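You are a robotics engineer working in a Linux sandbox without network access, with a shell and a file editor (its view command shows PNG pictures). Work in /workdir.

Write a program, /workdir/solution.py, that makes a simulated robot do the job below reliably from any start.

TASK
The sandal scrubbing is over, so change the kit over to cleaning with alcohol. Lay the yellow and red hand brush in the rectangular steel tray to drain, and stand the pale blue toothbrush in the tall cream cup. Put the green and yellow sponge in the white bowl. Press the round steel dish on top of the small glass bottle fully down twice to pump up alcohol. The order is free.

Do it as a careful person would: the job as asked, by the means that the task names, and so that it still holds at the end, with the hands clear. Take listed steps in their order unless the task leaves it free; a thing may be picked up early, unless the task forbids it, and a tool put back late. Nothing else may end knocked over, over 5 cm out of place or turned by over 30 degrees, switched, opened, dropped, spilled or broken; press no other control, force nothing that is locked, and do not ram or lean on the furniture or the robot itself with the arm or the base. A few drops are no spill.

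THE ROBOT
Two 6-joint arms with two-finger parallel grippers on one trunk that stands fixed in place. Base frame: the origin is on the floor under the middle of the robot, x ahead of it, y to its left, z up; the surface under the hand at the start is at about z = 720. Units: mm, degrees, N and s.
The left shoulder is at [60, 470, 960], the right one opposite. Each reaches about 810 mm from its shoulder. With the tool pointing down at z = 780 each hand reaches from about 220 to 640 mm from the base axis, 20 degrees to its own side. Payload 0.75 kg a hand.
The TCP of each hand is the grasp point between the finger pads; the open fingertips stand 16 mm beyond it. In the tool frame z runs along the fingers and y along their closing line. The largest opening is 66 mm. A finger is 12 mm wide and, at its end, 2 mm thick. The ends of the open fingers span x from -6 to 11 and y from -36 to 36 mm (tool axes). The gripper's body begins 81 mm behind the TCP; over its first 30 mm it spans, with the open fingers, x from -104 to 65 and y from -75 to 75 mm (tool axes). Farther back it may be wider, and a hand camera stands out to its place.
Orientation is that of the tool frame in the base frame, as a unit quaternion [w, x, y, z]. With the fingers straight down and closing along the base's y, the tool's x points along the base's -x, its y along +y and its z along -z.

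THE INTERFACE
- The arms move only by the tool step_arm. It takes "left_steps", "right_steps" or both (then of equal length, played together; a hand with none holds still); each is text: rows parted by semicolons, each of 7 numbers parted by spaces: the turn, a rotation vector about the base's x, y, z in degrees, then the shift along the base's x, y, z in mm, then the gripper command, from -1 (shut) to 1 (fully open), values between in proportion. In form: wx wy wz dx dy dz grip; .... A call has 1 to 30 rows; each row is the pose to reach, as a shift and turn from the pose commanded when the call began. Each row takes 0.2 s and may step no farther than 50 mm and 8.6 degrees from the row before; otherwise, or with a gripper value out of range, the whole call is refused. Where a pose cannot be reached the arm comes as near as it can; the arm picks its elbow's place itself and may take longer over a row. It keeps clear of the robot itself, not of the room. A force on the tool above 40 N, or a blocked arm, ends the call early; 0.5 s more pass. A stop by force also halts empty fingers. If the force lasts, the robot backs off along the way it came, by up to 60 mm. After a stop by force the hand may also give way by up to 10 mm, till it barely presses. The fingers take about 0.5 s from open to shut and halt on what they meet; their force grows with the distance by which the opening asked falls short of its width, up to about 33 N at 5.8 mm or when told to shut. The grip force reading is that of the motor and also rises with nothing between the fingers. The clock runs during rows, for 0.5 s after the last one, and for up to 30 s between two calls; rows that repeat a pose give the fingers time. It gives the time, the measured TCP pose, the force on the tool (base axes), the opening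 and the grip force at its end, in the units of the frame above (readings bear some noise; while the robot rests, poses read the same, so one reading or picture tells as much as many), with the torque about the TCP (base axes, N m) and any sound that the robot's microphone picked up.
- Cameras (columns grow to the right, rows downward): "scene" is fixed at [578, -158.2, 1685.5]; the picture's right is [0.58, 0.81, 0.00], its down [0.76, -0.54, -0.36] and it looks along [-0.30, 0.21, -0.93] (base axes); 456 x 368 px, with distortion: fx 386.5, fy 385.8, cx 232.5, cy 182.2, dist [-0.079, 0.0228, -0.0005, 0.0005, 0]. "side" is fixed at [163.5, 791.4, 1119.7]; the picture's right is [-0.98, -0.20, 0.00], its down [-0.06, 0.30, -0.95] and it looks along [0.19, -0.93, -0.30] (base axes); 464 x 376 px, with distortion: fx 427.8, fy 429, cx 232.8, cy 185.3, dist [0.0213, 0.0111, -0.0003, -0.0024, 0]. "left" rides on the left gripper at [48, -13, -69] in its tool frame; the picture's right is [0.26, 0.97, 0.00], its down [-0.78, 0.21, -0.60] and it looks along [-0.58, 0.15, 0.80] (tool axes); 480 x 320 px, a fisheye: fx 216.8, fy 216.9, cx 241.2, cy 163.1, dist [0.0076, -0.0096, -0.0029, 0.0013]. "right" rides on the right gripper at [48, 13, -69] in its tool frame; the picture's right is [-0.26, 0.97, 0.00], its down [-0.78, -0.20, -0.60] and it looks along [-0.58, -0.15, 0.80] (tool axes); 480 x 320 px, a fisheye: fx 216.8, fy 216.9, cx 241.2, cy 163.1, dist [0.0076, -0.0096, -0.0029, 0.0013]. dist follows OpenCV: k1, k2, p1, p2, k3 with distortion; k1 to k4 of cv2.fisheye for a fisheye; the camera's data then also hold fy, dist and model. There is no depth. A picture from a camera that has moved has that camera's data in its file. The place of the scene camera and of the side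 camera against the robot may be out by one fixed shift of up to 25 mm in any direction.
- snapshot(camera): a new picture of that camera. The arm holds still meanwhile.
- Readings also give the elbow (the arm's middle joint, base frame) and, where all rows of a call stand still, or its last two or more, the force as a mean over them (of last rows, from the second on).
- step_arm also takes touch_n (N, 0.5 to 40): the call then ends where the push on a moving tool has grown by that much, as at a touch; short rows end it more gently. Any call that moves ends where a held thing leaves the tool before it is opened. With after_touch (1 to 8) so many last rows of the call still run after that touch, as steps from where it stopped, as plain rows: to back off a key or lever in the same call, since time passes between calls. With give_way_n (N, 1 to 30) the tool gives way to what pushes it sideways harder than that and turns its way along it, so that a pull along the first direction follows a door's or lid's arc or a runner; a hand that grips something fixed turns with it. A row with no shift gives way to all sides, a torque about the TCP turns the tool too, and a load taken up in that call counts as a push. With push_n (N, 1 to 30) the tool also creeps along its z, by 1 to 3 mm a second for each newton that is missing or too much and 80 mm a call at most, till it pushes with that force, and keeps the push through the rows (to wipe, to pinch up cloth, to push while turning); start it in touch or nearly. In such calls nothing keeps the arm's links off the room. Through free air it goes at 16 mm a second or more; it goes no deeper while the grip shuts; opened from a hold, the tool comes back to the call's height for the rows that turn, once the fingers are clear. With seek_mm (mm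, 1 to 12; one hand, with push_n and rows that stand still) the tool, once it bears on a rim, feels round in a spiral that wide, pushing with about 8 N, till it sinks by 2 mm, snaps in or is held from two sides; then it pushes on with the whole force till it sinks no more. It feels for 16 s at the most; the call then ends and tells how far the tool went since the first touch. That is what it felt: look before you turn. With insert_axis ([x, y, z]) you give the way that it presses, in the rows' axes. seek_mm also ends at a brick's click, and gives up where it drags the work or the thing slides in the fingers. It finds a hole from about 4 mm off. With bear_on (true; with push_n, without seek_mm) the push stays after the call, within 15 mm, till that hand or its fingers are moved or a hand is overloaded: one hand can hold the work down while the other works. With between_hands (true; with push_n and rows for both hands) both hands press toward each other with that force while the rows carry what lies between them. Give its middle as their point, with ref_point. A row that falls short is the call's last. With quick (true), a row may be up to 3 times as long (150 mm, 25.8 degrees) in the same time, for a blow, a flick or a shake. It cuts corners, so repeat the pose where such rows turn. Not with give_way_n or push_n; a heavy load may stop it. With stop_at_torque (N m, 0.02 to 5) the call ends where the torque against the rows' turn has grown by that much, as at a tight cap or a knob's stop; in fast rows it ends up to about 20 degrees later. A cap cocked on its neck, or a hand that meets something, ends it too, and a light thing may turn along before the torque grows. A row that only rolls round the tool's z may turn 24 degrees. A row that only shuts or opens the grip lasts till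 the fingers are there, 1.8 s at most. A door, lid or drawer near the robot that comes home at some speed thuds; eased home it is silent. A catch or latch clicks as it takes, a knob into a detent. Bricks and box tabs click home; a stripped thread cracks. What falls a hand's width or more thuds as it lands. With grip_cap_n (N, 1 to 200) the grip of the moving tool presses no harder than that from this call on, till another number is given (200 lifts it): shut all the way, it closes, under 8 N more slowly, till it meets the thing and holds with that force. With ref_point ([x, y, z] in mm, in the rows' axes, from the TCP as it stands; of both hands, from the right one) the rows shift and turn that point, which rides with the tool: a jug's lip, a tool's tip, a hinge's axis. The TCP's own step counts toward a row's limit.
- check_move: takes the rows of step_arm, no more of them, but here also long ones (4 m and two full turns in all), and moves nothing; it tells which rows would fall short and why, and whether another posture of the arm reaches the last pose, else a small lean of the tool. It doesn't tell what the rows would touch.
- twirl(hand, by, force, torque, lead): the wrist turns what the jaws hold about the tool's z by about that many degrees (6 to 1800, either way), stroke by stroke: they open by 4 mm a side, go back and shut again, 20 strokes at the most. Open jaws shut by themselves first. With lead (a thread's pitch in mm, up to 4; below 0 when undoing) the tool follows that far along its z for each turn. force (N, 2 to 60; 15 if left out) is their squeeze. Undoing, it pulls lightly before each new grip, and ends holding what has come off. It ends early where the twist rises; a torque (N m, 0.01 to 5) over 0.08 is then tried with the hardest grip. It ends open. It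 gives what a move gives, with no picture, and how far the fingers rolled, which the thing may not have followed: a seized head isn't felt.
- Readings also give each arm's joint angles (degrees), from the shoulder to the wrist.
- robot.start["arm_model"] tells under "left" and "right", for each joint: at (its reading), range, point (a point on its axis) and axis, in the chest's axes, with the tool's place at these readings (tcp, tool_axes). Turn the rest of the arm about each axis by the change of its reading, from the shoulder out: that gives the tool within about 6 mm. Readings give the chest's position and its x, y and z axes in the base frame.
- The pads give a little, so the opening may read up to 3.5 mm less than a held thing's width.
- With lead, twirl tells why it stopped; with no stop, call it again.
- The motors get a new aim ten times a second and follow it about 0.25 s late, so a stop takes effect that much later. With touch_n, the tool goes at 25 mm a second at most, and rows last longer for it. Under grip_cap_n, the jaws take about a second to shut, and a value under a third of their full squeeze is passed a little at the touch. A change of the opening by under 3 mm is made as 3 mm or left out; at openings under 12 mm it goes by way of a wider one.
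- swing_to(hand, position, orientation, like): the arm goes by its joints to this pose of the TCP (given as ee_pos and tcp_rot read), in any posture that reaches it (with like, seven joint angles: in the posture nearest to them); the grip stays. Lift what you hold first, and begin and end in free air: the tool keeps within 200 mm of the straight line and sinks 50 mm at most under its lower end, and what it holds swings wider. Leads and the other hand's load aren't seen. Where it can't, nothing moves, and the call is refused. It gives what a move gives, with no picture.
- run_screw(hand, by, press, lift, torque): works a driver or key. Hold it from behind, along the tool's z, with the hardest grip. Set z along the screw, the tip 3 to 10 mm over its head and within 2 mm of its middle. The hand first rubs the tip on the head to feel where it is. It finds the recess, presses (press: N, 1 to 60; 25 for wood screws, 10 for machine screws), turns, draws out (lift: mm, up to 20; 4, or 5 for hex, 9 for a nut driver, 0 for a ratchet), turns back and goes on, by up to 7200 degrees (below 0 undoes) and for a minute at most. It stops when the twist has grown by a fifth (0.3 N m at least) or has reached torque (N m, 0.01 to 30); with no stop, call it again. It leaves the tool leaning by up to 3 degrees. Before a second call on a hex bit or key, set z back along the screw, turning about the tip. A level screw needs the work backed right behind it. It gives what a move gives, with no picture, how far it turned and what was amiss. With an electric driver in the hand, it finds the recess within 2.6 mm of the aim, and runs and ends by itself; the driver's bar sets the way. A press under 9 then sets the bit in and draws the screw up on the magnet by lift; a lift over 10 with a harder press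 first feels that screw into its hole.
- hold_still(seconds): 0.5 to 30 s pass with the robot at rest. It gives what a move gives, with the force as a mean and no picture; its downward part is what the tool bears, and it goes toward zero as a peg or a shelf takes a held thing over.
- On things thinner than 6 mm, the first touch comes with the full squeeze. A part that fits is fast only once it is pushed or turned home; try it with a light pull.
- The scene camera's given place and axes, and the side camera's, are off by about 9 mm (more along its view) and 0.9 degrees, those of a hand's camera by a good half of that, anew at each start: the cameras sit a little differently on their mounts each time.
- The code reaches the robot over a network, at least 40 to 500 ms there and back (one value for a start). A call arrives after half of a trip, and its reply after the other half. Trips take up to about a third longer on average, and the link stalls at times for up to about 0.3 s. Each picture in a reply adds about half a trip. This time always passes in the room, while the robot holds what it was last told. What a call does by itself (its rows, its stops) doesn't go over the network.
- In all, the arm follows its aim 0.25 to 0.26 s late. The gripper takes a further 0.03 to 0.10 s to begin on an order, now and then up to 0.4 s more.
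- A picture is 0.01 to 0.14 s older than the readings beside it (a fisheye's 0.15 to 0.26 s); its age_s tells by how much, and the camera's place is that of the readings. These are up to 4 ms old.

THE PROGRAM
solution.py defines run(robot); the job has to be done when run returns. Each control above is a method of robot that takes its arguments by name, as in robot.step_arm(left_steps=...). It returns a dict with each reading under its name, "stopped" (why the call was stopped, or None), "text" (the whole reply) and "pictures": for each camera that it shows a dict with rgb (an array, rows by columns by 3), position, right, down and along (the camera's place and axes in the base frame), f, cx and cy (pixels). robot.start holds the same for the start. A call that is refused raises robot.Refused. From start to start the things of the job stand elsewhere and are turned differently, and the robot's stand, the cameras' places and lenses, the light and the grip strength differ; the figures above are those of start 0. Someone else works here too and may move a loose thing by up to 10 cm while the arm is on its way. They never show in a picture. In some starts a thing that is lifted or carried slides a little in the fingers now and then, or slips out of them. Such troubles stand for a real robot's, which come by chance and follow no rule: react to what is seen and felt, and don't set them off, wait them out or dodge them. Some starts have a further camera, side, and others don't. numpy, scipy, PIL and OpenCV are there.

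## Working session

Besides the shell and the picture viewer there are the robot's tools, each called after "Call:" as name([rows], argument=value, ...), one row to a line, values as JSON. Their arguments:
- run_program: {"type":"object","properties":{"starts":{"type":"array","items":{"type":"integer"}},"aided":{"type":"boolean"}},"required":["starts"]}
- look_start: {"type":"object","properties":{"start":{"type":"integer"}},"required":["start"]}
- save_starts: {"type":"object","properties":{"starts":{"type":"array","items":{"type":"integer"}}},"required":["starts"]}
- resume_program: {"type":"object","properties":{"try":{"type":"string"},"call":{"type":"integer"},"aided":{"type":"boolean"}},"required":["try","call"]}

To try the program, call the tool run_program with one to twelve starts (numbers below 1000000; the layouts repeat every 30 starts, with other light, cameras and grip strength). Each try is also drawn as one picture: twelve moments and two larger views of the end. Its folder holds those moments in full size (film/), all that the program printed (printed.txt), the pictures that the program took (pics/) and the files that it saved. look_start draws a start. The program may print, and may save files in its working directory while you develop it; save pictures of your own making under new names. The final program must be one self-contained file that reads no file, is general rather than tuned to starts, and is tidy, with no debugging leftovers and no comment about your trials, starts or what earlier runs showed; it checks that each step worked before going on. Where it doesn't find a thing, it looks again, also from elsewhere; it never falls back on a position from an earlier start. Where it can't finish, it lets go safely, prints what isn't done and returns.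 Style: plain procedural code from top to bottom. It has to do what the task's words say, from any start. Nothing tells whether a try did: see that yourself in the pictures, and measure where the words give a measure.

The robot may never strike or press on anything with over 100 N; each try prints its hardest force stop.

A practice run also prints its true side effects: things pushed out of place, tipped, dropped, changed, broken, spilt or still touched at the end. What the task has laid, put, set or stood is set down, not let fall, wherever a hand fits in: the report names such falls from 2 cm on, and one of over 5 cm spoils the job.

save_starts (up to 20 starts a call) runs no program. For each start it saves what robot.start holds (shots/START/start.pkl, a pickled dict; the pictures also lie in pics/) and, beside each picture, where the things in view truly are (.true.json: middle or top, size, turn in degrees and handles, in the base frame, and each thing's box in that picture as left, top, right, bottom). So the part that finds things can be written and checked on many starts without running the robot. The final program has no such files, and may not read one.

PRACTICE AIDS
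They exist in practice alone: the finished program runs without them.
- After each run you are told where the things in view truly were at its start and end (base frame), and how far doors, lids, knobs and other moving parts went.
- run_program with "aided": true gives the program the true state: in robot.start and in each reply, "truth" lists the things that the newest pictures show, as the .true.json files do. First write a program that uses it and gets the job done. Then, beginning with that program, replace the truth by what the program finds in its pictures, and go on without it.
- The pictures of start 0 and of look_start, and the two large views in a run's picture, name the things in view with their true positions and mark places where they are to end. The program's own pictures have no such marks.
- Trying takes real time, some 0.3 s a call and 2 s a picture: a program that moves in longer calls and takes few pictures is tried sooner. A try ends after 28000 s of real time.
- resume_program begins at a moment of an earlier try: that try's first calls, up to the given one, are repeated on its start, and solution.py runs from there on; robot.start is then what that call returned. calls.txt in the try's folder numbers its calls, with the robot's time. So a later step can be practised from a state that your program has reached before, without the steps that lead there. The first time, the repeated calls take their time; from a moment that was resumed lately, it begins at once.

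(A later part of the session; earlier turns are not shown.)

```bash
cd /workdir; cat src/c_vision.py
```

```text
# ---------------------------------------------------------------- pictures

def project(picture, camera, points):
    """Pixels of points in a fisheye picture."""
    local = (points - camera[0]) @ camera[1]
    radius = np.hypot(local[..., 0], local[..., 1]) + 1e-9
    angle = np.arctan2(radius, local[..., 2])
    scale = angle * np.polyval([*picture["dist"][3::-1], 1], np.minimum(angle, 1.4) ** 2) / radius
    return local[..., :2] * scale[..., None] * [picture["f"], picture["fy"]] + [picture["cx"], picture["cy"]]


def project_edge(picture, camera, points, tangents):
    """Pixels of points on an edge, and the edge's normals in the picture."""
    pixels = project(picture, camera, points)
    return pixels, unit(project(picture, camera, points + 0.2 * tangents) - pixels) @ [[0, 1], [-1, 0]]


def sample(image, pixels):
    return map_coordinates(image, [pixels[..., 1], pixels[..., 0]], order=1, mode="nearest")


def contrast(kind, inner, middle, outer):
    """How strongly three values across an edge show that kind of edge."""
    if kind == "ridge":
        return middle - np.maximum(inner, outer)
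    if kind == "valley":
        return np.minimum(inner, outer) - middle
    return {"rise": inner - outer, "fall": outer - inner, "any": np.abs(inner - outer)}[kind]


def nearest_edges(image, kind, pixels, normals, reach):
    """The strongest edge within reach along each normal: its pixel and its contrast."""
    offsets = np.arange(-reach - 0.5, reach + 0.6, 0.5)
    across = normals[:, None] * (2.0 if kind in ("ridge", "valley") else 1.25)
    line = pixels[:, None] + normals[:, None] * offsets[:, None]
    score = contrast(kind, sample(image, line - across), sample(image, line), sample(image, line + across))
    best = 1 + (score * (1 - 0.3 * (offsets / reach) ** 2))[:, 1:-1].argmax(1)
    before, peak, after = (score[np.arange(len(best)), best + d] for d in (-1, 0, 1))
    shift = np.clip(0.5 * (before - after) / np.minimum(before - 2 * peak + after, -1e-6), -1, 1)
    return pixels + normals * (offsets[best] + 0.5 * shift)[:, None], peak


def slopes(function, at, step=0.01):
    """A function's value and its Jacobian."""
    value = function(at)
    return value, np.array([(function(at + d) - value) / step for d in np.eye(len(at)) * step]).T


def calibrate_mount(hand, picture):
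    """Places the hand camera on the tool by the outline of the open fingers in this and earlier pictures."""
    state["outlines"][hand].append(np.minimum(picture["rgb"].max(2), 130))
    image = cv2.GaussianBlur(np.max(state["outlines"][hand], 0).astype(np.float32), (0, 0), 0.6)
    place, axes = forward(hand, joints(hand))
    given = axes.T @ (picture["position"] - place)
    u, _, v = np.linalg.svd(axes.T @ np.array([picture["right"], picture["down"], picture["along"]]).T)
    points, tangents = [], []
    for corners, side in zip(FINGER_EDGES, (SIDE[hand], -SIDE[hand])):
        corners = (corners + [0, width(hand) / 2, 0]) * [1, side, 1]
        for a, b, count in zip(corners, corners[1:], (12, 5, 12)):
            points += [a + (b - a) * t for t in (np.arange(count) + 0.8) / (count + 0.6)]
            tangents += [unit(b - a) * side] * count
    points, tangents = np.array(points), np.array(tangents)
    shift = np.zeros(3)
    for reach in (24, 18, 12, 7, 4, 3, 2.5):
        pixels, normals = project_edge(picture, (given + shift, u @ v), points, tangents)
        found, strength = nearest_edges(image, "fall", pixels, normals, reach)
        good = (strength > 18) & (sample(image, found - 3 * normals) < 70)
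        for _ in range(3):
            miss, slope = slopes(lambda s: ((project(picture, (given + s, u @ v), points) - found) * normals).sum(1),
                                 shift)
            weight = good / (1 + (6 * miss / reach) ** 2)
            shift -= np.linalg.solve(slope.T @ (slope * weight[:, None]) + np.eye(3) / 25,
                                     slope.T @ (miss * weight) + shift / 25)
    state["mount"][hand] = (given + shift, u @ v)


def paint_out(mask, picture, camera, points):
    """Blanks the convex hull of these points in a mask."""
    pixels = np.clip(project(picture, camera, points), -2000, 2000).astype(np.int32)
    cv2.fillConvexPoly(mask, cv2.convexHull(pixels), 0)


def bulk_points(name, frame):
    """Points round the foot and the top of a thing that has this frame."""
    rim = rounded(*BULK[name][:3], 12.0)[0]
    return frame[0] + np.vstack([np.c_[rim, np.full(len(rim), z)] for z in (0, BULK[name][3])]) @ frame[1].T


def take_view(hand):
    """A picture of a hand camera, its colour channels and the part that the fingers and their load leave free."""
    picture = state["robot"].snapshot(camera=hand)["pictures"][hand]
    if len(state["outlines"][hand]) < 4 and width(hand) > 64 and not state["held"][hand]:
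        calibrate_mount(hand, picture)
    rgb = picture["rgb"].astype(np.float32)
    rows, columns = np.indices(rgb.shape[:2])
    free = (np.hypot(columns - picture["cx"], rows - picture["cy"]) < 230).astype(np.uint8)
    free[[0, -1]] = 0
    cuts = np.array([[[x, y + width(hand) / 2, z] for x in (x0, x1) for y in (y0, y1)]
                     for z, x0, x1, y0, y1 in FINGER_CUTS])
    for side in (1, -1):
        for a, b in zip(cuts, cuts[1:]):
            paint_out(free, picture, mount_pose(hand), np.vstack([a, b]) * [1, side, 1])
    past_fingers = free.copy()
    if state["held"][hand]:
        paint_out(free, picture, mount_pose(hand), bulk_points(state["held"][hand], invert(state["grasp"][hand])))
    free = cv2.erode(free, np.ones((5, 5), np.uint8))
    camera = camera_pose(hand)
    grid = np.array([[x, y, TABLE] for x in range(260, 560, 8) for y in range(-520, 520, 8)], float)
    pixels = project(picture, camera, grid)
    pixels = pixels[sample(free, pixels) > 0].astype(int)
    colours = rgb[pixels[:, 1], pixels[:, 0]]
    colours = colours[(np.ptp(colours, axis=1) < 0.25 * colours.mean(1)) & (colours.mean(1) > 55)]
    if len(colours) > 40 or hand not in state["white"]:
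        state["white"][hand] = np.median(colours, 0) if len(colours) else np.full(3, 120.0)
    red, green, blue = cv2.split(cv2.GaussianBlur(rgb / state["white"][hand], (0, 0), 0.6).astype(np.float32))
    light = (red + green + blue) / 3
    deep_blue = cv2.dilate(np.uint8(blue - red > 0.36), np.ones((7, 7), np.uint8))
    channels = dict(light=light, green=2 * np.minimum(green - red, green - blue).clip(0), warm=0.6 * (red - blue),
                    red=np.minimum(red - green, 2.5 * (red - green) - 1.5 * (red - blue)).clip(0),
                    blue=(blue - red).clip(0) * (1 + light) * (1 - deep_blue),
                    teal=cv2.GaussianBlur((green - red).clip(-0.05, 0.12), (0, 0), 0.8))
    return dict(hand=hand, picture=picture, free=free, past_fingers=past_fingers, channels=channels)


def free_for(view, name):
    """The part of a picture in which nothing is known to stand in front of this thing."""
    free = view["free"].copy()
    camera = camera_pose(view["hand"])
    for other in state["known"] - {name}:
        nearer = np.linalg.norm(where(other)[:2] - camera[0][:2]) < np.linalg.norm(where(name)[:2] - camera[0][:2])
        if BULK[other][3] > 50 and (BULK[name][3] < 50 or nearer):
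            paint_out(free, view["picture"], camera, bulk_points(other, frame_of(other)))
    for other, frame in state["placed"].items():
        paint_out(free, view["picture"], camera, bulk_points(other, frame))
    return free


def edge_points(group, pose, lens):
    """An outline's points and tangents in the base frame, and which of them show to a camera at this place."""
    turn = rot([0, 0, pose[2]])[:2, :2]
    points, normals = group["points"] @ turn.T + pose[:2], group["normals"] @ turn.T
    slant = ((lens[:2] - points) * normals).sum(1) / max(lens[2] - group["far"], 1.0)
    slant = slant.clip(-8, 8)
    height = group["far"] + (group["near"] - group["far"]) * np.clip(0.5 + 4 * slant, 0, 1)
    return (np.c_[points, height], np.c_[-normals[:, 1], normals[:, 0], np.zeros(len(points))],
            (slant > group["slants"][0]) & (slant < group["slants"][1]))


def search(view, name, free, middle, half, yaws):
    """Slides a thing's outline over a top view of the table; gives the pose that fits best."""
    camera = camera_pose(view["hand"])
    cell = 1 if name == "pump" else 2
    border = int(np.hypot(*BULK[name][:2])) // 2 * 2 + 4
    half = np.ceil(np.asarray(half) / 2).astype(int) * 2
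    xs, ys = (middle[k] + np.arange(-half[k] - border, half[k] + border + cell) for k in (0, 1))
    layers = []
    for group in state["edges"][name]:
        plane = np.stack([*np.meshgrid(xs, ys, indexing="ij"), np.zeros((len(xs), len(ys)))], -1)
        pixels = project(view["picture"], camera, plane + UP * (group["far"] + group["near"]) / 2).astype(np.float32)
        top = cv2.remap(view["channels"][group["channel"]], pixels, None, cv2.INTER_LINEAR)
        seen = cv2.remap(free, pixels, None, cv2.INTER_NEAREST).astype(np.float32)
        gap = float(np.clip((camera[0][2] - group["far"]) / 95, 1.5, 4.0))
        maps = []
        for k in range(16):
            dx, dy = gap * heading(22.5 * k)[:2]
            inner, outer = (cv2.warpAffine(top, np.array([[1, 0, s * dy], [0, 1, s * dx]]), top.shape[::-1])
                            for s in (1, -1))
            strength = np.clip(contrast(group["kind"], inner, top, outer) / group["least"] - 0.5, 0, 1)
            strength = cv2.dilate(strength * seen, np.ones((cell + 1, cell + 1), np.uint8))
            slant = (camera[0] - plane) @ heading(22.5 * k) / (camera[0][2] - group["far"])
            shown = (slant > group["slants"][0]) & (slant < group["slants"][1])
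            maps.append(np.ascontiguousarray(((strength - 0.35) * seen * shown)[::cell, ::cell]))
        layers.append(maps)
    rows, columns = 2 * half // cell + 1
    best = (-np.inf, None)
    for yaw in yaws:
        turn = rot([0, 0, yaw])[:2, :2]
        total = np.zeros((rows, columns), np.float32)
        for group, maps in zip(state["edges"][name], layers):
            normals = group["normals"] @ turn.T
            bins = np.round(np.degrees(np.arctan2(normals[:, 1], normals[:, 0])) / 22.5).astype(int) % 16
            for (i, j), k in zip(np.round((group["points"] @ turn.T + border) / cell).astype(int), bins):
                total += maps[k][i:i + rows, j:j + columns]
        i, j = np.unravel_index(total.argmax(), total.shape)
        if total[i, j] > best[0]:
            best = (total[i, j], np.array([middle[0] - half[0] + i * cell, middle[1] - half[1] + j * cell, yaw]))
    return best[1]


def match(view, name, free, camera, pose, reach):
    """Edges of the picture near a thing's outline: for each point its pixel, normal and flags."""
    parts = []
    for group in state["edges"][name]:
        points, tangents, shown = edge_points(group, pose, camera[0])
        pixels, normals = project_edge(view["picture"], camera, points, tangents)
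        found, strength = nearest_edges(view["channels"][group["channel"]], group["kind"], pixels, normals, reach)
        seen = shown & (sample(free, pixels) > 0) & (sample(free, found) > 0)
        parts.append((found, normals, shown, seen, seen & (strength > group["least"])))
    return [np.concatenate(column) for column in zip(*parts)]


def misses(view, name, camera, pose, matched):
    """How many pixels each outline point lies off the edge that it was matched with."""
    points = np.vstack([edge_points(group, pose, camera[0])[0] for group in state["edges"][name]])
    return ((project(view["picture"], camera, points) - matched[0]) * matched[1]).sum(1)


def refine(view, slots, sightings):
    """Fits the given entries of the estimate to the edges matched for each thing; changes nothing."""
    prior, mean = state["mean"], state["mean"].copy()
    information = np.linalg.inv(state["cov"])
    sightings = dict(sightings)
    for reach in (0, 0, 4, 2.5, 2):
        def all_misses(values):
            trial = mean.copy()
            trial[slots] = values
            camera = camera_pose(view["hand"], trial)
            return np.concatenate([misses(view, name, camera, trial[SLOT[name]], matched)
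                                   for name, (_, matched) in sightings.items()])
        if reach:
            camera = camera_pose(view["hand"], mean)
            sightings = {name: (free, match(view, name, free, camera, mean[SLOT[name]], reach))
                         for name, (free, _) in sightings.items()}
        miss, slope = slopes(all_misses, mean[slots])
        weight = np.concatenate([matched[4] * 60 / len(matched[4]) for _, matched in sightings.values()])
        weight = weight / (1 + (4 * miss / reach) ** 2) if reach else weight
        normal, gradient = information.copy(), information @ (mean - prior)
        normal[np.ix_(slots, slots)] += slope.T @ (slope * weight[:, None])
        gradient[slots] += slope.T @ (miss * weight)
        mean -= np.linalg.solve(normal, gradient)
    return mean, np.linalg.inv(normal), sightings


def align(view, name, free, placing, spread):
    """Fits the few values by which placing() gives a camera and a thing's pose.

    Gives them, the matched edges, the share of the outline that is seen and the share of that which fits."""
    values, spread = np.zeros(len(spread)), np.array(spread, float)
    for reach in (5, 3, 2):
        matched = match(view, name, free, *placing(values), reach)
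        for _ in range(2):
            miss, slope = slopes(lambda v: misses(view, name, *placing(v), matched), values)
            weight = matched[4] / (1 + (3 * miss / reach) ** 2)
            values -= np.linalg.solve(slope.T @ (slope * weight[:, None]) + np.diag(spread ** -2),
                                      slope.T @ (miss * weight) + values / spread ** 2)
    shown, seen, fits = matched[2], matched[3], matched[4] & (np.abs(miss) < (1.0 if exact(name) else 1.6))
    return values, (*matched[:4], fits), seen.sum() / max(shown.sum(), 1), fits.sum() / max(seen.sum(), 1)


def sight(view, name, free, pose):
    """Fits a thing's outline from a rough pose: its pose, matched edges, share seen and share that fits."""
    lens, lens_axes = camera_pose(view["hand"])
    pivot = np.r_[pose[:2], TABLE]

    def placing(values):
        leaned = combine((pivot + UP * values[5], rot([values[3], values[4], 0])), (lens - pivot, lens_axes))
        return leaned, pose + values[:3]

    doubt = np.sqrt(np.diag(state["cov"])[SLOT[view["hand"]][3:6]]).mean()
    values, *rest = align(view, name, free, placing, [10, 10, 10, 0.3 + doubt, 0.3 + doubt, 2 + 3 * doubt])
    return pose + values[:3], *rest


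def share_in_view(view, name, free):
    """How much of a known thing's outline should show in a picture."""
    camera = camera_pose(view["hand"])
    points, _, shown = (np.concatenate(column) for column in
                        zip(*[edge_points(group, where(name), camera[0]) for group in state["edges"][name]]))
    if not shown.any() or np.linalg.norm(points.mean(0) - camera[0]) > SIGHT[name]:
        return 0.0
    return float(np.mean(sample(free, project(view["picture"], camera, points[shown]))))


def sight_widely(view, name, free, middle, half):
    """Fits a thing at its best place in a part of the table; gives that fit and the posture that it has in it."""
    before, fits = state["edges"][name], []
    for posture in POSTURES[name] if name in state["lost"] & set(POSTURES) else [before]:
        state["edges"][name] = posture
        pose = search(view, name, free, middle, half, np.arange(0, SYMMETRY[name] or 1, 4.0))
        fits.append((sight(view, name, free, pose), posture))
        if min(fits[-1][0][2:]) > 0.9:
            break
    state["edges"][name] = before
    return max(fits, key=lambda fit: fit[0][2] * fit[0][3] ** 2)


def recognise(view, name, free, least):
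    """Finds a thing where it was last seen, else near there, else anywhere in view; or gives None."""
    lens = camera_pose(view["hand"])[0]
    middle, half, near = np.array([430.0, np.clip(lens[1], -200, 200)]), (210, 320), None
    if name in state["known"]:
        share = share_in_view(view, name, free)
        if share < least:
            return None
        doubt = np.sqrt(np.diag(state["cov"])[SLOT[view["hand"]][3:5]].sum())
        room = 10 + 0.04 * doubt * np.linalg.norm(lens - np.r_[where(name)[:2], TABLE])
        turns = np.arange(-9, 10, 3) if SYMMETRY[name] else np.zeros(1)
        poses = (where(name), search(view, name, free, where(name)[:2], (room, room), where(name)[2] + turns))
        near = max((sight(view, name, free, pose) for pose in poses), key=lambda found: found[2] * found[3] ** 2)
        near = near if near[2] > 0.8 * least and near[3] > FAIR_FIT[name] * (1 if exact(name) else 0.7) else None
        if share < 0.6 or (near and near[3] > GOOD_FIT[name] + 0.12):
            return near
        middle, half = where(name)[:2], (130, 130)
    wide, posture = sight_widely(view, name, free, middle, half)
    if (wide[2] > 0.65 and wide[3] > GOOD_FIT[name] and np.linalg.norm(lens - np.r_[wide[0][:2], TABLE]) < SIGHT[name]
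            and (not near or wide[2] * wide[3] > 1.15 * near[2] * near[3])):
        state["edges"][name] = posture
        return wide
    steep = np.linalg.norm(lens[:2] - middle) < 0.6 * (lens[2] - TABLE)
    if not near and name in state["known"] and share > 0.7 and steep:
        lose(name, middle)
    if not near and wide[2] * wide[3] > state["hints"].get(name, [0.6 * GOOD_FIT[name]])[0]:
        state["hints"][name] = (wide[2] * wide[3], wide[0][:2])
    return near


def shows_flank(view):
    """Whether a flank of the cup shows where it should; from close by, the camera is too low to see the rim."""
    camera, foot = camera_pose(view["hand"]), frame_of("cup")[0]
    toward, heights = (camera[0] - foot) * [1, 1, 0], np.arange(54, 91, 3)
    for side in (1, -1):
        outward = rot(side * UP * np.degrees(np.arccos(37 / max(np.linalg.norm(toward), 40)))) @ unit(toward)
        points = foot + np.outer(heights, UP) + np.outer(32.8 + 0.055 * heights, outward)
        pixels, normals = project_edge(view["picture"], camera, points, UP)
        found, strength = nearest_edges(view["channels"]["light"], "any", pixels, normals, 10)
        offsets = ((found - pixels) * normals).sum(1)[(strength > 0.04) & (sample(view["free"], pixels) > 0)]
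        if len(offsets) and np.sum(np.abs(offsets - np.median(offsets)) < 2) >= 7:
            return True
    return False


def brush_roll(view):
    """By how much the brush lies rolled over: its bristles are striped and dull, its back is smooth and yellow."""
    origin, frame = frame_of("brush")
    head = np.array([[[x, y, 22] for x in range(8, 66)] for y in range(-15, 16, 3)])
    pixels = project(view["picture"], camera_pose(view["hand"]), origin + head @ frame.T)
    seen, light, warm = (sample(image, pixels) for image in (view["free"], *map(view["channels"].get, ("light", "warm"))))
    if state["edges"]["brush"] is POSTURES["brush"][-1]:
        stripes = np.abs(np.diff(light)) * seen[:, 1:]
        return 90 if stripes[-3:].sum() > stripes[:3].sum() else -90
    return 180 if np.sum(np.sign(warm - 0.38)[3:-3] * seen[3:-3]) < 0 else 0


def shows_brush_held(view):
    """Whether the brush sits in the fingers as it was taken: its colours fill its outline and end there."""
    place, axes = invert(state["grasp"][view["hand"]])
    back = place + np.c_[BRUSH[0], np.full(len(BRUSH[0]), 21)] @ axes.T
    pixels = project(view["picture"], mount_pose(view["hand"]), back).round().astype(np.int32)
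    outline = cv2.fillPoly(np.zeros_like(view["free"]), [pixels], 1) & view["past_fingers"]
    coloured = view["channels"]["warm"] > 0.3 * view["channels"]["light"] + 0.02
    coloured = coloured & cv2.dilate(outline, np.ones((41, 41), np.uint8))
    say('held', round(float(np.sum(coloured & outline) / np.sum(coloured | outline)), 2))
    return np.sum(coloured & outline) >= 0.62 * np.sum(coloured | outline)


def shows_inside(view, name):
    """Whether a picture from above shows a thing in its vessel's opening; None if the fingers are in the way."""
    (origin, frame), (*outline, height) = frame_of(GOAL[name]), BULK[GOAL[name]]
    rim = rounded(*outline, 2.0)[0]
    rings = np.array([np.c_[rim * scale, np.full(len(rim), height)] for scale in np.arange(0.3, 0.86, 0.05)])
    pixels = project(view["picture"], camera_pose(view["hand"]), origin + rings @ frame.T)
    if sample(view["free"], pixels).mean() < 0.98:
        return None
    warm, light, teal = (sample(view["channels"][channel], pixels) for channel in ("warm", "light", "teal"))
    # The wet sponge is as pale as the bowl, but it hides the greenish water and its edges cut across the rings.
    water = np.percentile(teal[:7], 70) - np.percentile(teal[-2:], 30)
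    steps = np.abs(np.roll(light, 2, 1) - 2 * light + np.roll(light, -2, 1)) / np.median(light)
    say('cover', name, [round(float(np.mean(m)), 3) for m in (warm > 0.3, warm < -0.015, steps > 0.08, water)])
    return bool({"brush": np.mean(warm > 0.3) > 0.1, "toothbrush": np.mean(warm < -0.015) > 0.05,
                 "sponge": np.mean(teal > 0.11) > 0.3 or (water < 0.02 and np.mean(steps > 0.08) > 0.015)}[name])


def look(hand, target=None):
    """Brings the estimate up to date with a picture of this hand's camera; gives the things that it shows."""
    forget(SLOT[hand][12:], 0, HAND_SPREAD[12:])
    state["cov"] += np.diag(DRIFT ** 2)
    view = take_view(hand)
    if state["held"][hand] == "brush" and not state["roll"] and not shows_brush_held(view):
        state["dangling"] = True
        raise Trouble("the brush has turned in the fingers")
    sightings, tumbled = {}, set()
    for name in THINGS:
        if name in state["placed"] or name in state["held"].values():
            continue
        free = free_for(view, name)
        found = recognise(view, name, free, GLIMPSE if name == target else 0.3)
        if found and not exact(name):
            forget(SLOT[name], found[0], [3, 3, 3])
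            tumbled.add(name)
        elif found:
            sightings[name] = (free, found[1])
            moved = name not in state["known"] or np.abs(found[0] - where(name)).max() > 45
            if not moved:
                change = refine(view, np.r_[SLOT[hand], SLOT[name]], {name: sightings[name]})[0] - state["mean"]
                moved = change @ np.linalg.solve(state["cov"], change) > 25
            if moved:
                forget(SLOT[name], found[0], [60, 60, 20])
    if sightings:
        slots = np.concatenate([SLOT[hand], *(SLOT[name] for name in sightings)])
        state["mean"], state["cov"], _ = refine(view, slots, sightings)
    seen = {*sightings, *tumbled}
    state["known"] |= seen
    if "brush" in seen & state["lost"]:
        state["roll"] = brush_roll(view)
    state["view"] = view
    return seen
```

```bash
cd /workdir; cat src/d_motion.py; cat dev/harness.py dev/build.sh
```

```text
# ---------------------------------------------------------------- moving the soft arms

GIVE = np.array([0.3, 0.38, 0.2, 0.7, 0.38, 2.0])  # degrees that each joint yields per N m


def levers(hand, q):
    """For each joint, the tool's shift in metres and its turn for one radian."""
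    place, axes = forward(hand, q)
    moved = [forward(hand, q + change) for change in np.eye(6) * 0.01]
    return np.array([np.r_[(p - place) / 1000 / np.radians(0.01), rotvec(a @ axes.T) / 0.01] for p, a in moved])


def force(hand):
    reading = state["reading"]
    return np.array(reading.get(hand + "_mean force", reading[hand + "_ft_force"]), float)


def torques(hand):
    """What the motors give beyond the arm's weight."""
    q = joints(hand)
    lever = forward(hand, q)[1][:, 2] * HAND_LENGTH / 1000
    return -levers(hand, q) @ np.r_[force(hand), state["reading"][hand + "_moment"] - np.cross(lever, force(hand))]


def friction(q, change):
    """The torques that it takes to move the joints on by this change."""
    reach = UPPER_ARM * np.sin(np.radians(q[1] + ARM_BEND)) + FOREARM * np.sin(np.radians(q[1] + q[2]))
    shoulder = 0.3 + 0.0034 * reach if change[1] > 0 else 0.35 + 0.007 * reach
    elbow = (1.7 if change[2] > 0 else 2.1) * np.sin(np.radians(q[1] + q[2]))
    return np.array([0.35, shoulder, elbow, 0.09, 0.33, 0.04]) * np.clip(change / 0.08, -1, 1)


def grips(hand, name):
    """Whether the fingers' opening and force tell that they hold this thing."""
    return WIDTHS[name][0] < width(hand) < WIDTHS[name][1] and state["reading"][hand + "_grasp_force"] > 1.5


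def command(hand, aims, last=None):
    """Sends joint aims as rows of poses, starting from the last aim or the one that the motors' torques show."""
    last = joints(hand) + GIVE * torques(hand) if last is None else last
    poses = [forward(hand, last)]
    for aim in aims:
        place, axes = forward(hand, aim)
        count = int(max(np.linalg.norm(place - poses[-1][0]) / 44, np.linalg.norm(rotvec(axes @ poses[-1][1].T)) / 7.5,
                        np.abs(aim - last).max() / 10))
        poses += [forward(hand, q) for q in np.linspace(last, aim, count + 2)[1:]]
        last = aim
    grip = state["opening"][hand] / 33 - 1
    for first in range(0, len(poses) - 1, 30):
        (origin, frame), *part = poses[first:first + 31]
        rows = [[*rotvec(axes @ frame.T), *(place - origin), grip] for place, axes in part]
        text = ";".join(" ".join(f"{number:.3f}" for number in row) for row in rows)
        note(state["robot"].step_arm(**{hand + "_steps": text}))
        name = state["held"][hand]
        if name and not grips(hand, name):
            state["held"][hand] = None
            lose(name, tool_pose(hand)[0])
            raise Trouble(f"the {name} slipped out of the fingers")
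        if state["reading"]["stopped"]:
            return False
    return True


def follow(hand, path):
    """Takes the joints along a list of readings, allowing for their friction; then eases off."""
    path = np.clip(path, *LIMITS.T)
    drag = [GIVE * friction(q, q - before) for q, before in zip(path, [joints(hand), *path])]
    aims = [q + lead for q, lead in zip(path, drag)]
    return command(hand, aims + [aims[-1]] + [path[-1] + 0.6 * drag[-1]] * 2)


def trace(hand, poses, step):
    """Moves the tool straight from pose to pose, by at most this many millimetres a row."""
    path = []
    for (start, frame), (place, axes) in zip([tool_pose(hand), *poses], poses):
        turn = rotvec(axes @ frame.T)
        count = 1 + int(max(np.linalg.norm(place - start) / step, np.linalg.norm(turn) / min(step, 6)))
        path += [joints_for(hand, start + (place - start) * t, rot(turn * t) @ frame)
                 for t in np.arange(1, count + 1) / count]
    return follow(hand, path)


def line(hand, place, axes, step=25.0):
    return trace(hand, [(place, axes)], step)


def settle(hand, place, axes, tolerance=1.5, step=25.0):
    """Moves straight to a pose and corrects till the readings agree, or till that helps no more.

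    The shoulder sticks on tiny moves, so the other joints make those, or else the tool takes a run-up."""
    before = np.inf
    for number in range(5):
        shift, turn = place - tool_pose(hand)[0], rotvec(axes @ tool_pose(hand)[1].T)
        off, askew = np.linalg.norm(shift), np.linalg.norm(turn)
        if (off < tolerance and askew < 2 + tolerance) or (number > 2 and off > before - 0.3):
            break
        before = off
        change = joints_for(hand, place, axes) - joints(hand)
        if abs(change[1]) < (1.0 if number else 0.55) and np.abs(change).max() < 5:
            weights = np.array([1, 1, 1, 0.07, 0.07, 0.07])
            others = (levers(hand, joints(hand)) * weights * np.array([[1], [0], [1], [1], [1], [1]])).T
            change = np.linalg.lstsq(others, np.r_[np.degrees(shift / 1000), turn] * weights, rcond=None)[0]
            follow(hand, [joints(hand) + change])
        elif number and off < 10:
            trace(hand, [(place + 15 * UP, axes), (place, axes)], 8)
        else:
            line(hand, place, axes, step)


def set_opening(hand, opening, rows=6):
    """Opens or shuts the fingers where the tool stands."""
    if opening != state["opening"][hand]:
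        state["opening"][hand] = float(opening)
        command(hand, [joints(hand) + 0.5 * GIVE * torques(hand)] * rows)


# ---------------------------------------------------------------- keeping clear

def box(low, high, step=13.0):
    """Points on the faces of a box."""
    ticks = [np.linspace(a, b, 2 + int((b - a) / step)) for a, b in zip(low, high)]
    points = np.stack(np.meshgrid(*ticks), -1).reshape(-1, 3)
    return points[((points == low) | (points == high)).any(1)]


BODY = np.vstack([box((-25, -75, -105), (30, 75, -81)), box((30, -25, -90), (66, 25, -67)),
                  box((-110, -25, -135), (-30, 25, -92))])
FINGER = np.vstack([np.linspace(a, b, 8) for a, b in zip(*[
    [[x, y, z] for z, x0, x1, y0, y1 in cuts for x in (x0, (x0 + x1) / 2, x1) for y in (y0, y1)]
    for cuts in (FINGER_CUTS[:-1], FINGER_CUTS[1:])])])
PLATFORM = (200.0, 835.0)  # front edge and top of the robot's own stand


def hand_points(opening):
    finger = FINGER + [0, opening / 2, 0]
    return np.vstack([BODY, finger, finger * [1, -1, 1]])


def distance_to(name, points):
    """How far points lie outside the room that a thing takes up; of an empty vessel only the wall counts."""
    length, breadth, radius, height = BULK[name]
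    origin, frame = state["placed"].get(name) or frame_of(name)
    filled = CONTENT.get(name) in state["placed"]
    points = (points - origin) @ frame
    corner = np.abs(points[:, :2]) - [length - radius, breadth - radius]
    beside = np.linalg.norm(corner.clip(0), axis=1) + corner.max(1).clip(max=0) - radius
    above = points[:, 2] - height - (95 if name == "cup" and filled else 0)
    if name in CONTENT and not filled:
        beside = np.maximum(beside, -beside - 2 + 0.15 * above.clip(max=0))
    return np.hypot(beside.clip(0), above.clip(0)) + np.maximum(beside, above).clip(max=0)


def clearance(points, ignored):
    """The least distance of these points from the robot's stand and from the things, but for the ignored ones."""
    gaps = [np.maximum(points[:, 0] - PLATFORM[0], points[:, 2] - PLATFORM[1])]
    gaps += [distance_to(name, points) for name in {*state["known"], *state["placed"]} - set(ignored)]
    return float(np.min(gaps))


def carried_points(hand):
    """Points on the hand and on what it holds, in the tool's frame."""
    points = hand_points(max(width(hand), state["opening"][hand]))
    if state["held"][hand]:
        load = invert(state["grasp"][hand])
        points = np.vstack([points, bulk_points(state["held"][hand], load)])
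        if state["dangling"]:
            points = np.vstack([points, TIP - 135 * load[1][:, 2]])
    return points


def raised(points, place, axes):
    """The place at or above this one at which all these points of the tool pass over everything."""
    height = 215 if "toothbrush" in state["placed"] else 125
    return np.r_[place[:2], max(place[2], TABLE + height - (points @ axes[2]).min())]


def rise(hand):
    """Lifts the tool straight up till it is clear of everything."""
    for _ in range(3):
        place, axes = tool_pose(hand)
        top = raised(carried_points(hand), place, axes)
        if top[2] < place[2] + 10 or line(hand, top, axes):
            return


def travel(hand, place, axes, tolerance=3.0):
    """Takes the tool to a pose by way of a safe height, the wrist turning the way its joints allow."""
    for _ in range(3):
        start, frame = tool_pose(hand)
        if np.linalg.norm((place - start)[:2]) < 30 and np.linalg.norm(rotvec(axes @ frame.T)) < 15:
            settle(hand, place, axes, tolerance)
            return
        rise(hand)
        points = carried_points(hand)
        start, top = tool_pose(hand)[0], raised(points, place, axes)
        first, last = joints(hand), joints_for(hand, top, axes)
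        count = 1 + int(max(np.linalg.norm(top - start) / 32, np.abs(last - first).max() / 6.5))
        error, path = state["mean"][SLOT[hand]], []
        for t in np.arange(1, count) / count:
            middle, turned = forward(hand, first + (last - first) * t + error[:6])
            middle[2] = start[2] + (top[2] - start[2]) * t
            path.append(joints_for(hand, raised(points, middle, turned), turned))
        if follow(hand, path + [last]):
            settle(hand, top, axes, max(tolerance, 5.0))
    raise Trouble(f"the {hand} arm was stopped on its way")


def park(hand):
    place = np.array([300.0, -420 * SIDE[hand], 1020.0])
    if np.linalg.norm(tool_pose(hand)[0] - place) > 40:
        travel(hand, place, DOWN, 25.0)


def strain(hand, place, axes, points, ignored=()):
    """How ill a pose suits a hand: by its joints' limits, there and at a safe height, and by what is near."""
    angles = np.array([joints_for(hand, at, axes) for at in (place, raised(points, place, axes))])
    room = min((angles - LIMITS[:, 0]).min(), (LIMITS[:, 1] - angles).min())
    if room < 0:
        return np.inf
    points = place + points @ axes.T
    gap = min(clearance(points, ignored), points[:len(BODY), 2].min() - TABLE - 15)
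    return (0.05 * max(15 - room, 0) ** 2 + 0.03 * max(58 - angles[:, 2].min(), 0) ** 2
            + 0.2 * max(18 - gap, 0) ** 2 + 4 * max(3 - gap, 0) ** 2)


# ---- development only
import pickle, traceback, time
np.set_printoptions(suppress=True, linewidth=200, precision=1)
LOG = []
class Proxy:
    def __init__(self, robot): self.r = robot; self.start = robot.start; self.Refused = robot.Refused; LOG.append(('start', {}, robot.start))
    def __getattr__(self, name):
        def call(**k):
            out = getattr(self.r, name)(**k); LOG.append((name, k, out))
            if out.get('stopped'): say('STOPPED', out['stopped'])
            for l in out.get('text', '').split('\n'):
                if 'sound' in l or 'hear' in l: say('SOUND', l)
            return out
        return call
def ncalls(): return sum(e[0] not in ('start', 'say', 'est', 'ckpt') for e in LOG)
def say(*a):
    t = f'[{ncalls()}] ' + ' '.join(str(np.round(x, 1)) if isinstance(x, (float, np.ndarray)) else str(x) for x in a); LOG.append(('say', t, None))
import copy
def saw(): return ''.join(n[:2] for n in sorted(LOG[-1][2].get('seen', '-'))) if LOG[-1][0] == 'est' else '?'
def ckpt(tag=''):
    LOG.append(("ckpt", ncalls(), copy.deepcopy({k: v for k, v in state.items() if k not in ("robot", "view")}))); say('CKPT', tag)
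def restore(robot, run, n):
    k = 0; state["opening"] = {}
    for e in pickle.load(open(f'/workdir/runs/{run}/log.pkl', 'rb')):
        if e[0] == 'ckpt': state.update(e[2])
        elif e[0] == 'est':
            if e[1] in HANDS: state.update({q: v for q, v in e[2].items() if q in ('mean', 'cov', 'known', 'held', 'grasp', 'placed')})
        elif e[0] not in ('start', 'say'):
            k += 1
            if k > n: break
            if e[0] == 'step_arm':
                note(e[2])
                for h in HANDS:
                    if h + '_steps' in e[1]: state['opening'][h] = 33 * (1 + float(e[1][h + '_steps'].split()[-1]))
    state['robot'] = robot; ckpt()
def truth(name, *cams):
    for c in cams or ('scene',):
        for t in state['robot'].snapshot(camera=c).get('truth', []):
            if name in t['name']: return {q: t[q] for q in t if q in ('centre', 'yaw', 'tilt', 'top_z', 'corners')}
_look = look
def look(hand, *a):
    known = set(state['known']); before = {n: where(n) for n in known}
    out = _look(hand, *a)
    LOG.append(('est', hand, dict(mean=state['mean'].copy(), cov=state['cov'].copy(), placed=dict(state['placed']), target=a and a[0], cam=camera_pose(hand), tool=tool_pose(hand), seen=out, known=set(state['known']), held=dict(state['held']), grasp=dict(state['grasp']))))
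    if known - state['known']: say('LOST', known - state['known'])
    for n in known & state['known']:
        d = where(n) - before[n]
        if np.linalg.norm(d[:2]) > 12: say('JUMP', n, d)
    return out
_follow = follow
def follow(hand, path, *a, **k):
    q, t = joints(hand), torques(hand); out = _follow(hand, path, *a, **k)
    LOG.append(('est', 'follow', dict(hand=hand, q=q, t=t, path=np.array(path), q1=joints(hand), t1=torques(hand)))); return out
_run = run
_print = print
def print(*a): say('PRINT', *a); _print(*a)
def run(robot):
    t = time.time()
    try: (experiment if 'experiment' in globals() else _run)(Proxy(robot))
    except BaseException: _print(traceback.format_exc()[-900:]); say(traceback.format_exc())
    finally:
        say('real time', round(time.time() - t)); pickle.dump(LOG, open('log.pkl', 'wb'))
_let_go = let_go
def let_go(hand):
    out = _let_go(hand); state['robot'].snapshot(camera=hand); return out
#!/bin/bash
# usage: build.sh [experiment file] | build.sh final
cd /workdir
if [ "$1" = final ]; then cat src/[a-z]_*.py | grep -v -E '^\s*(say|ckpt)\(' > solution.py; else cat src/[a-z]_*.py dev/harness.py $1 > solution.py; fi
python3 -m py_compile solution.py && rm -rf __pycache__
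```

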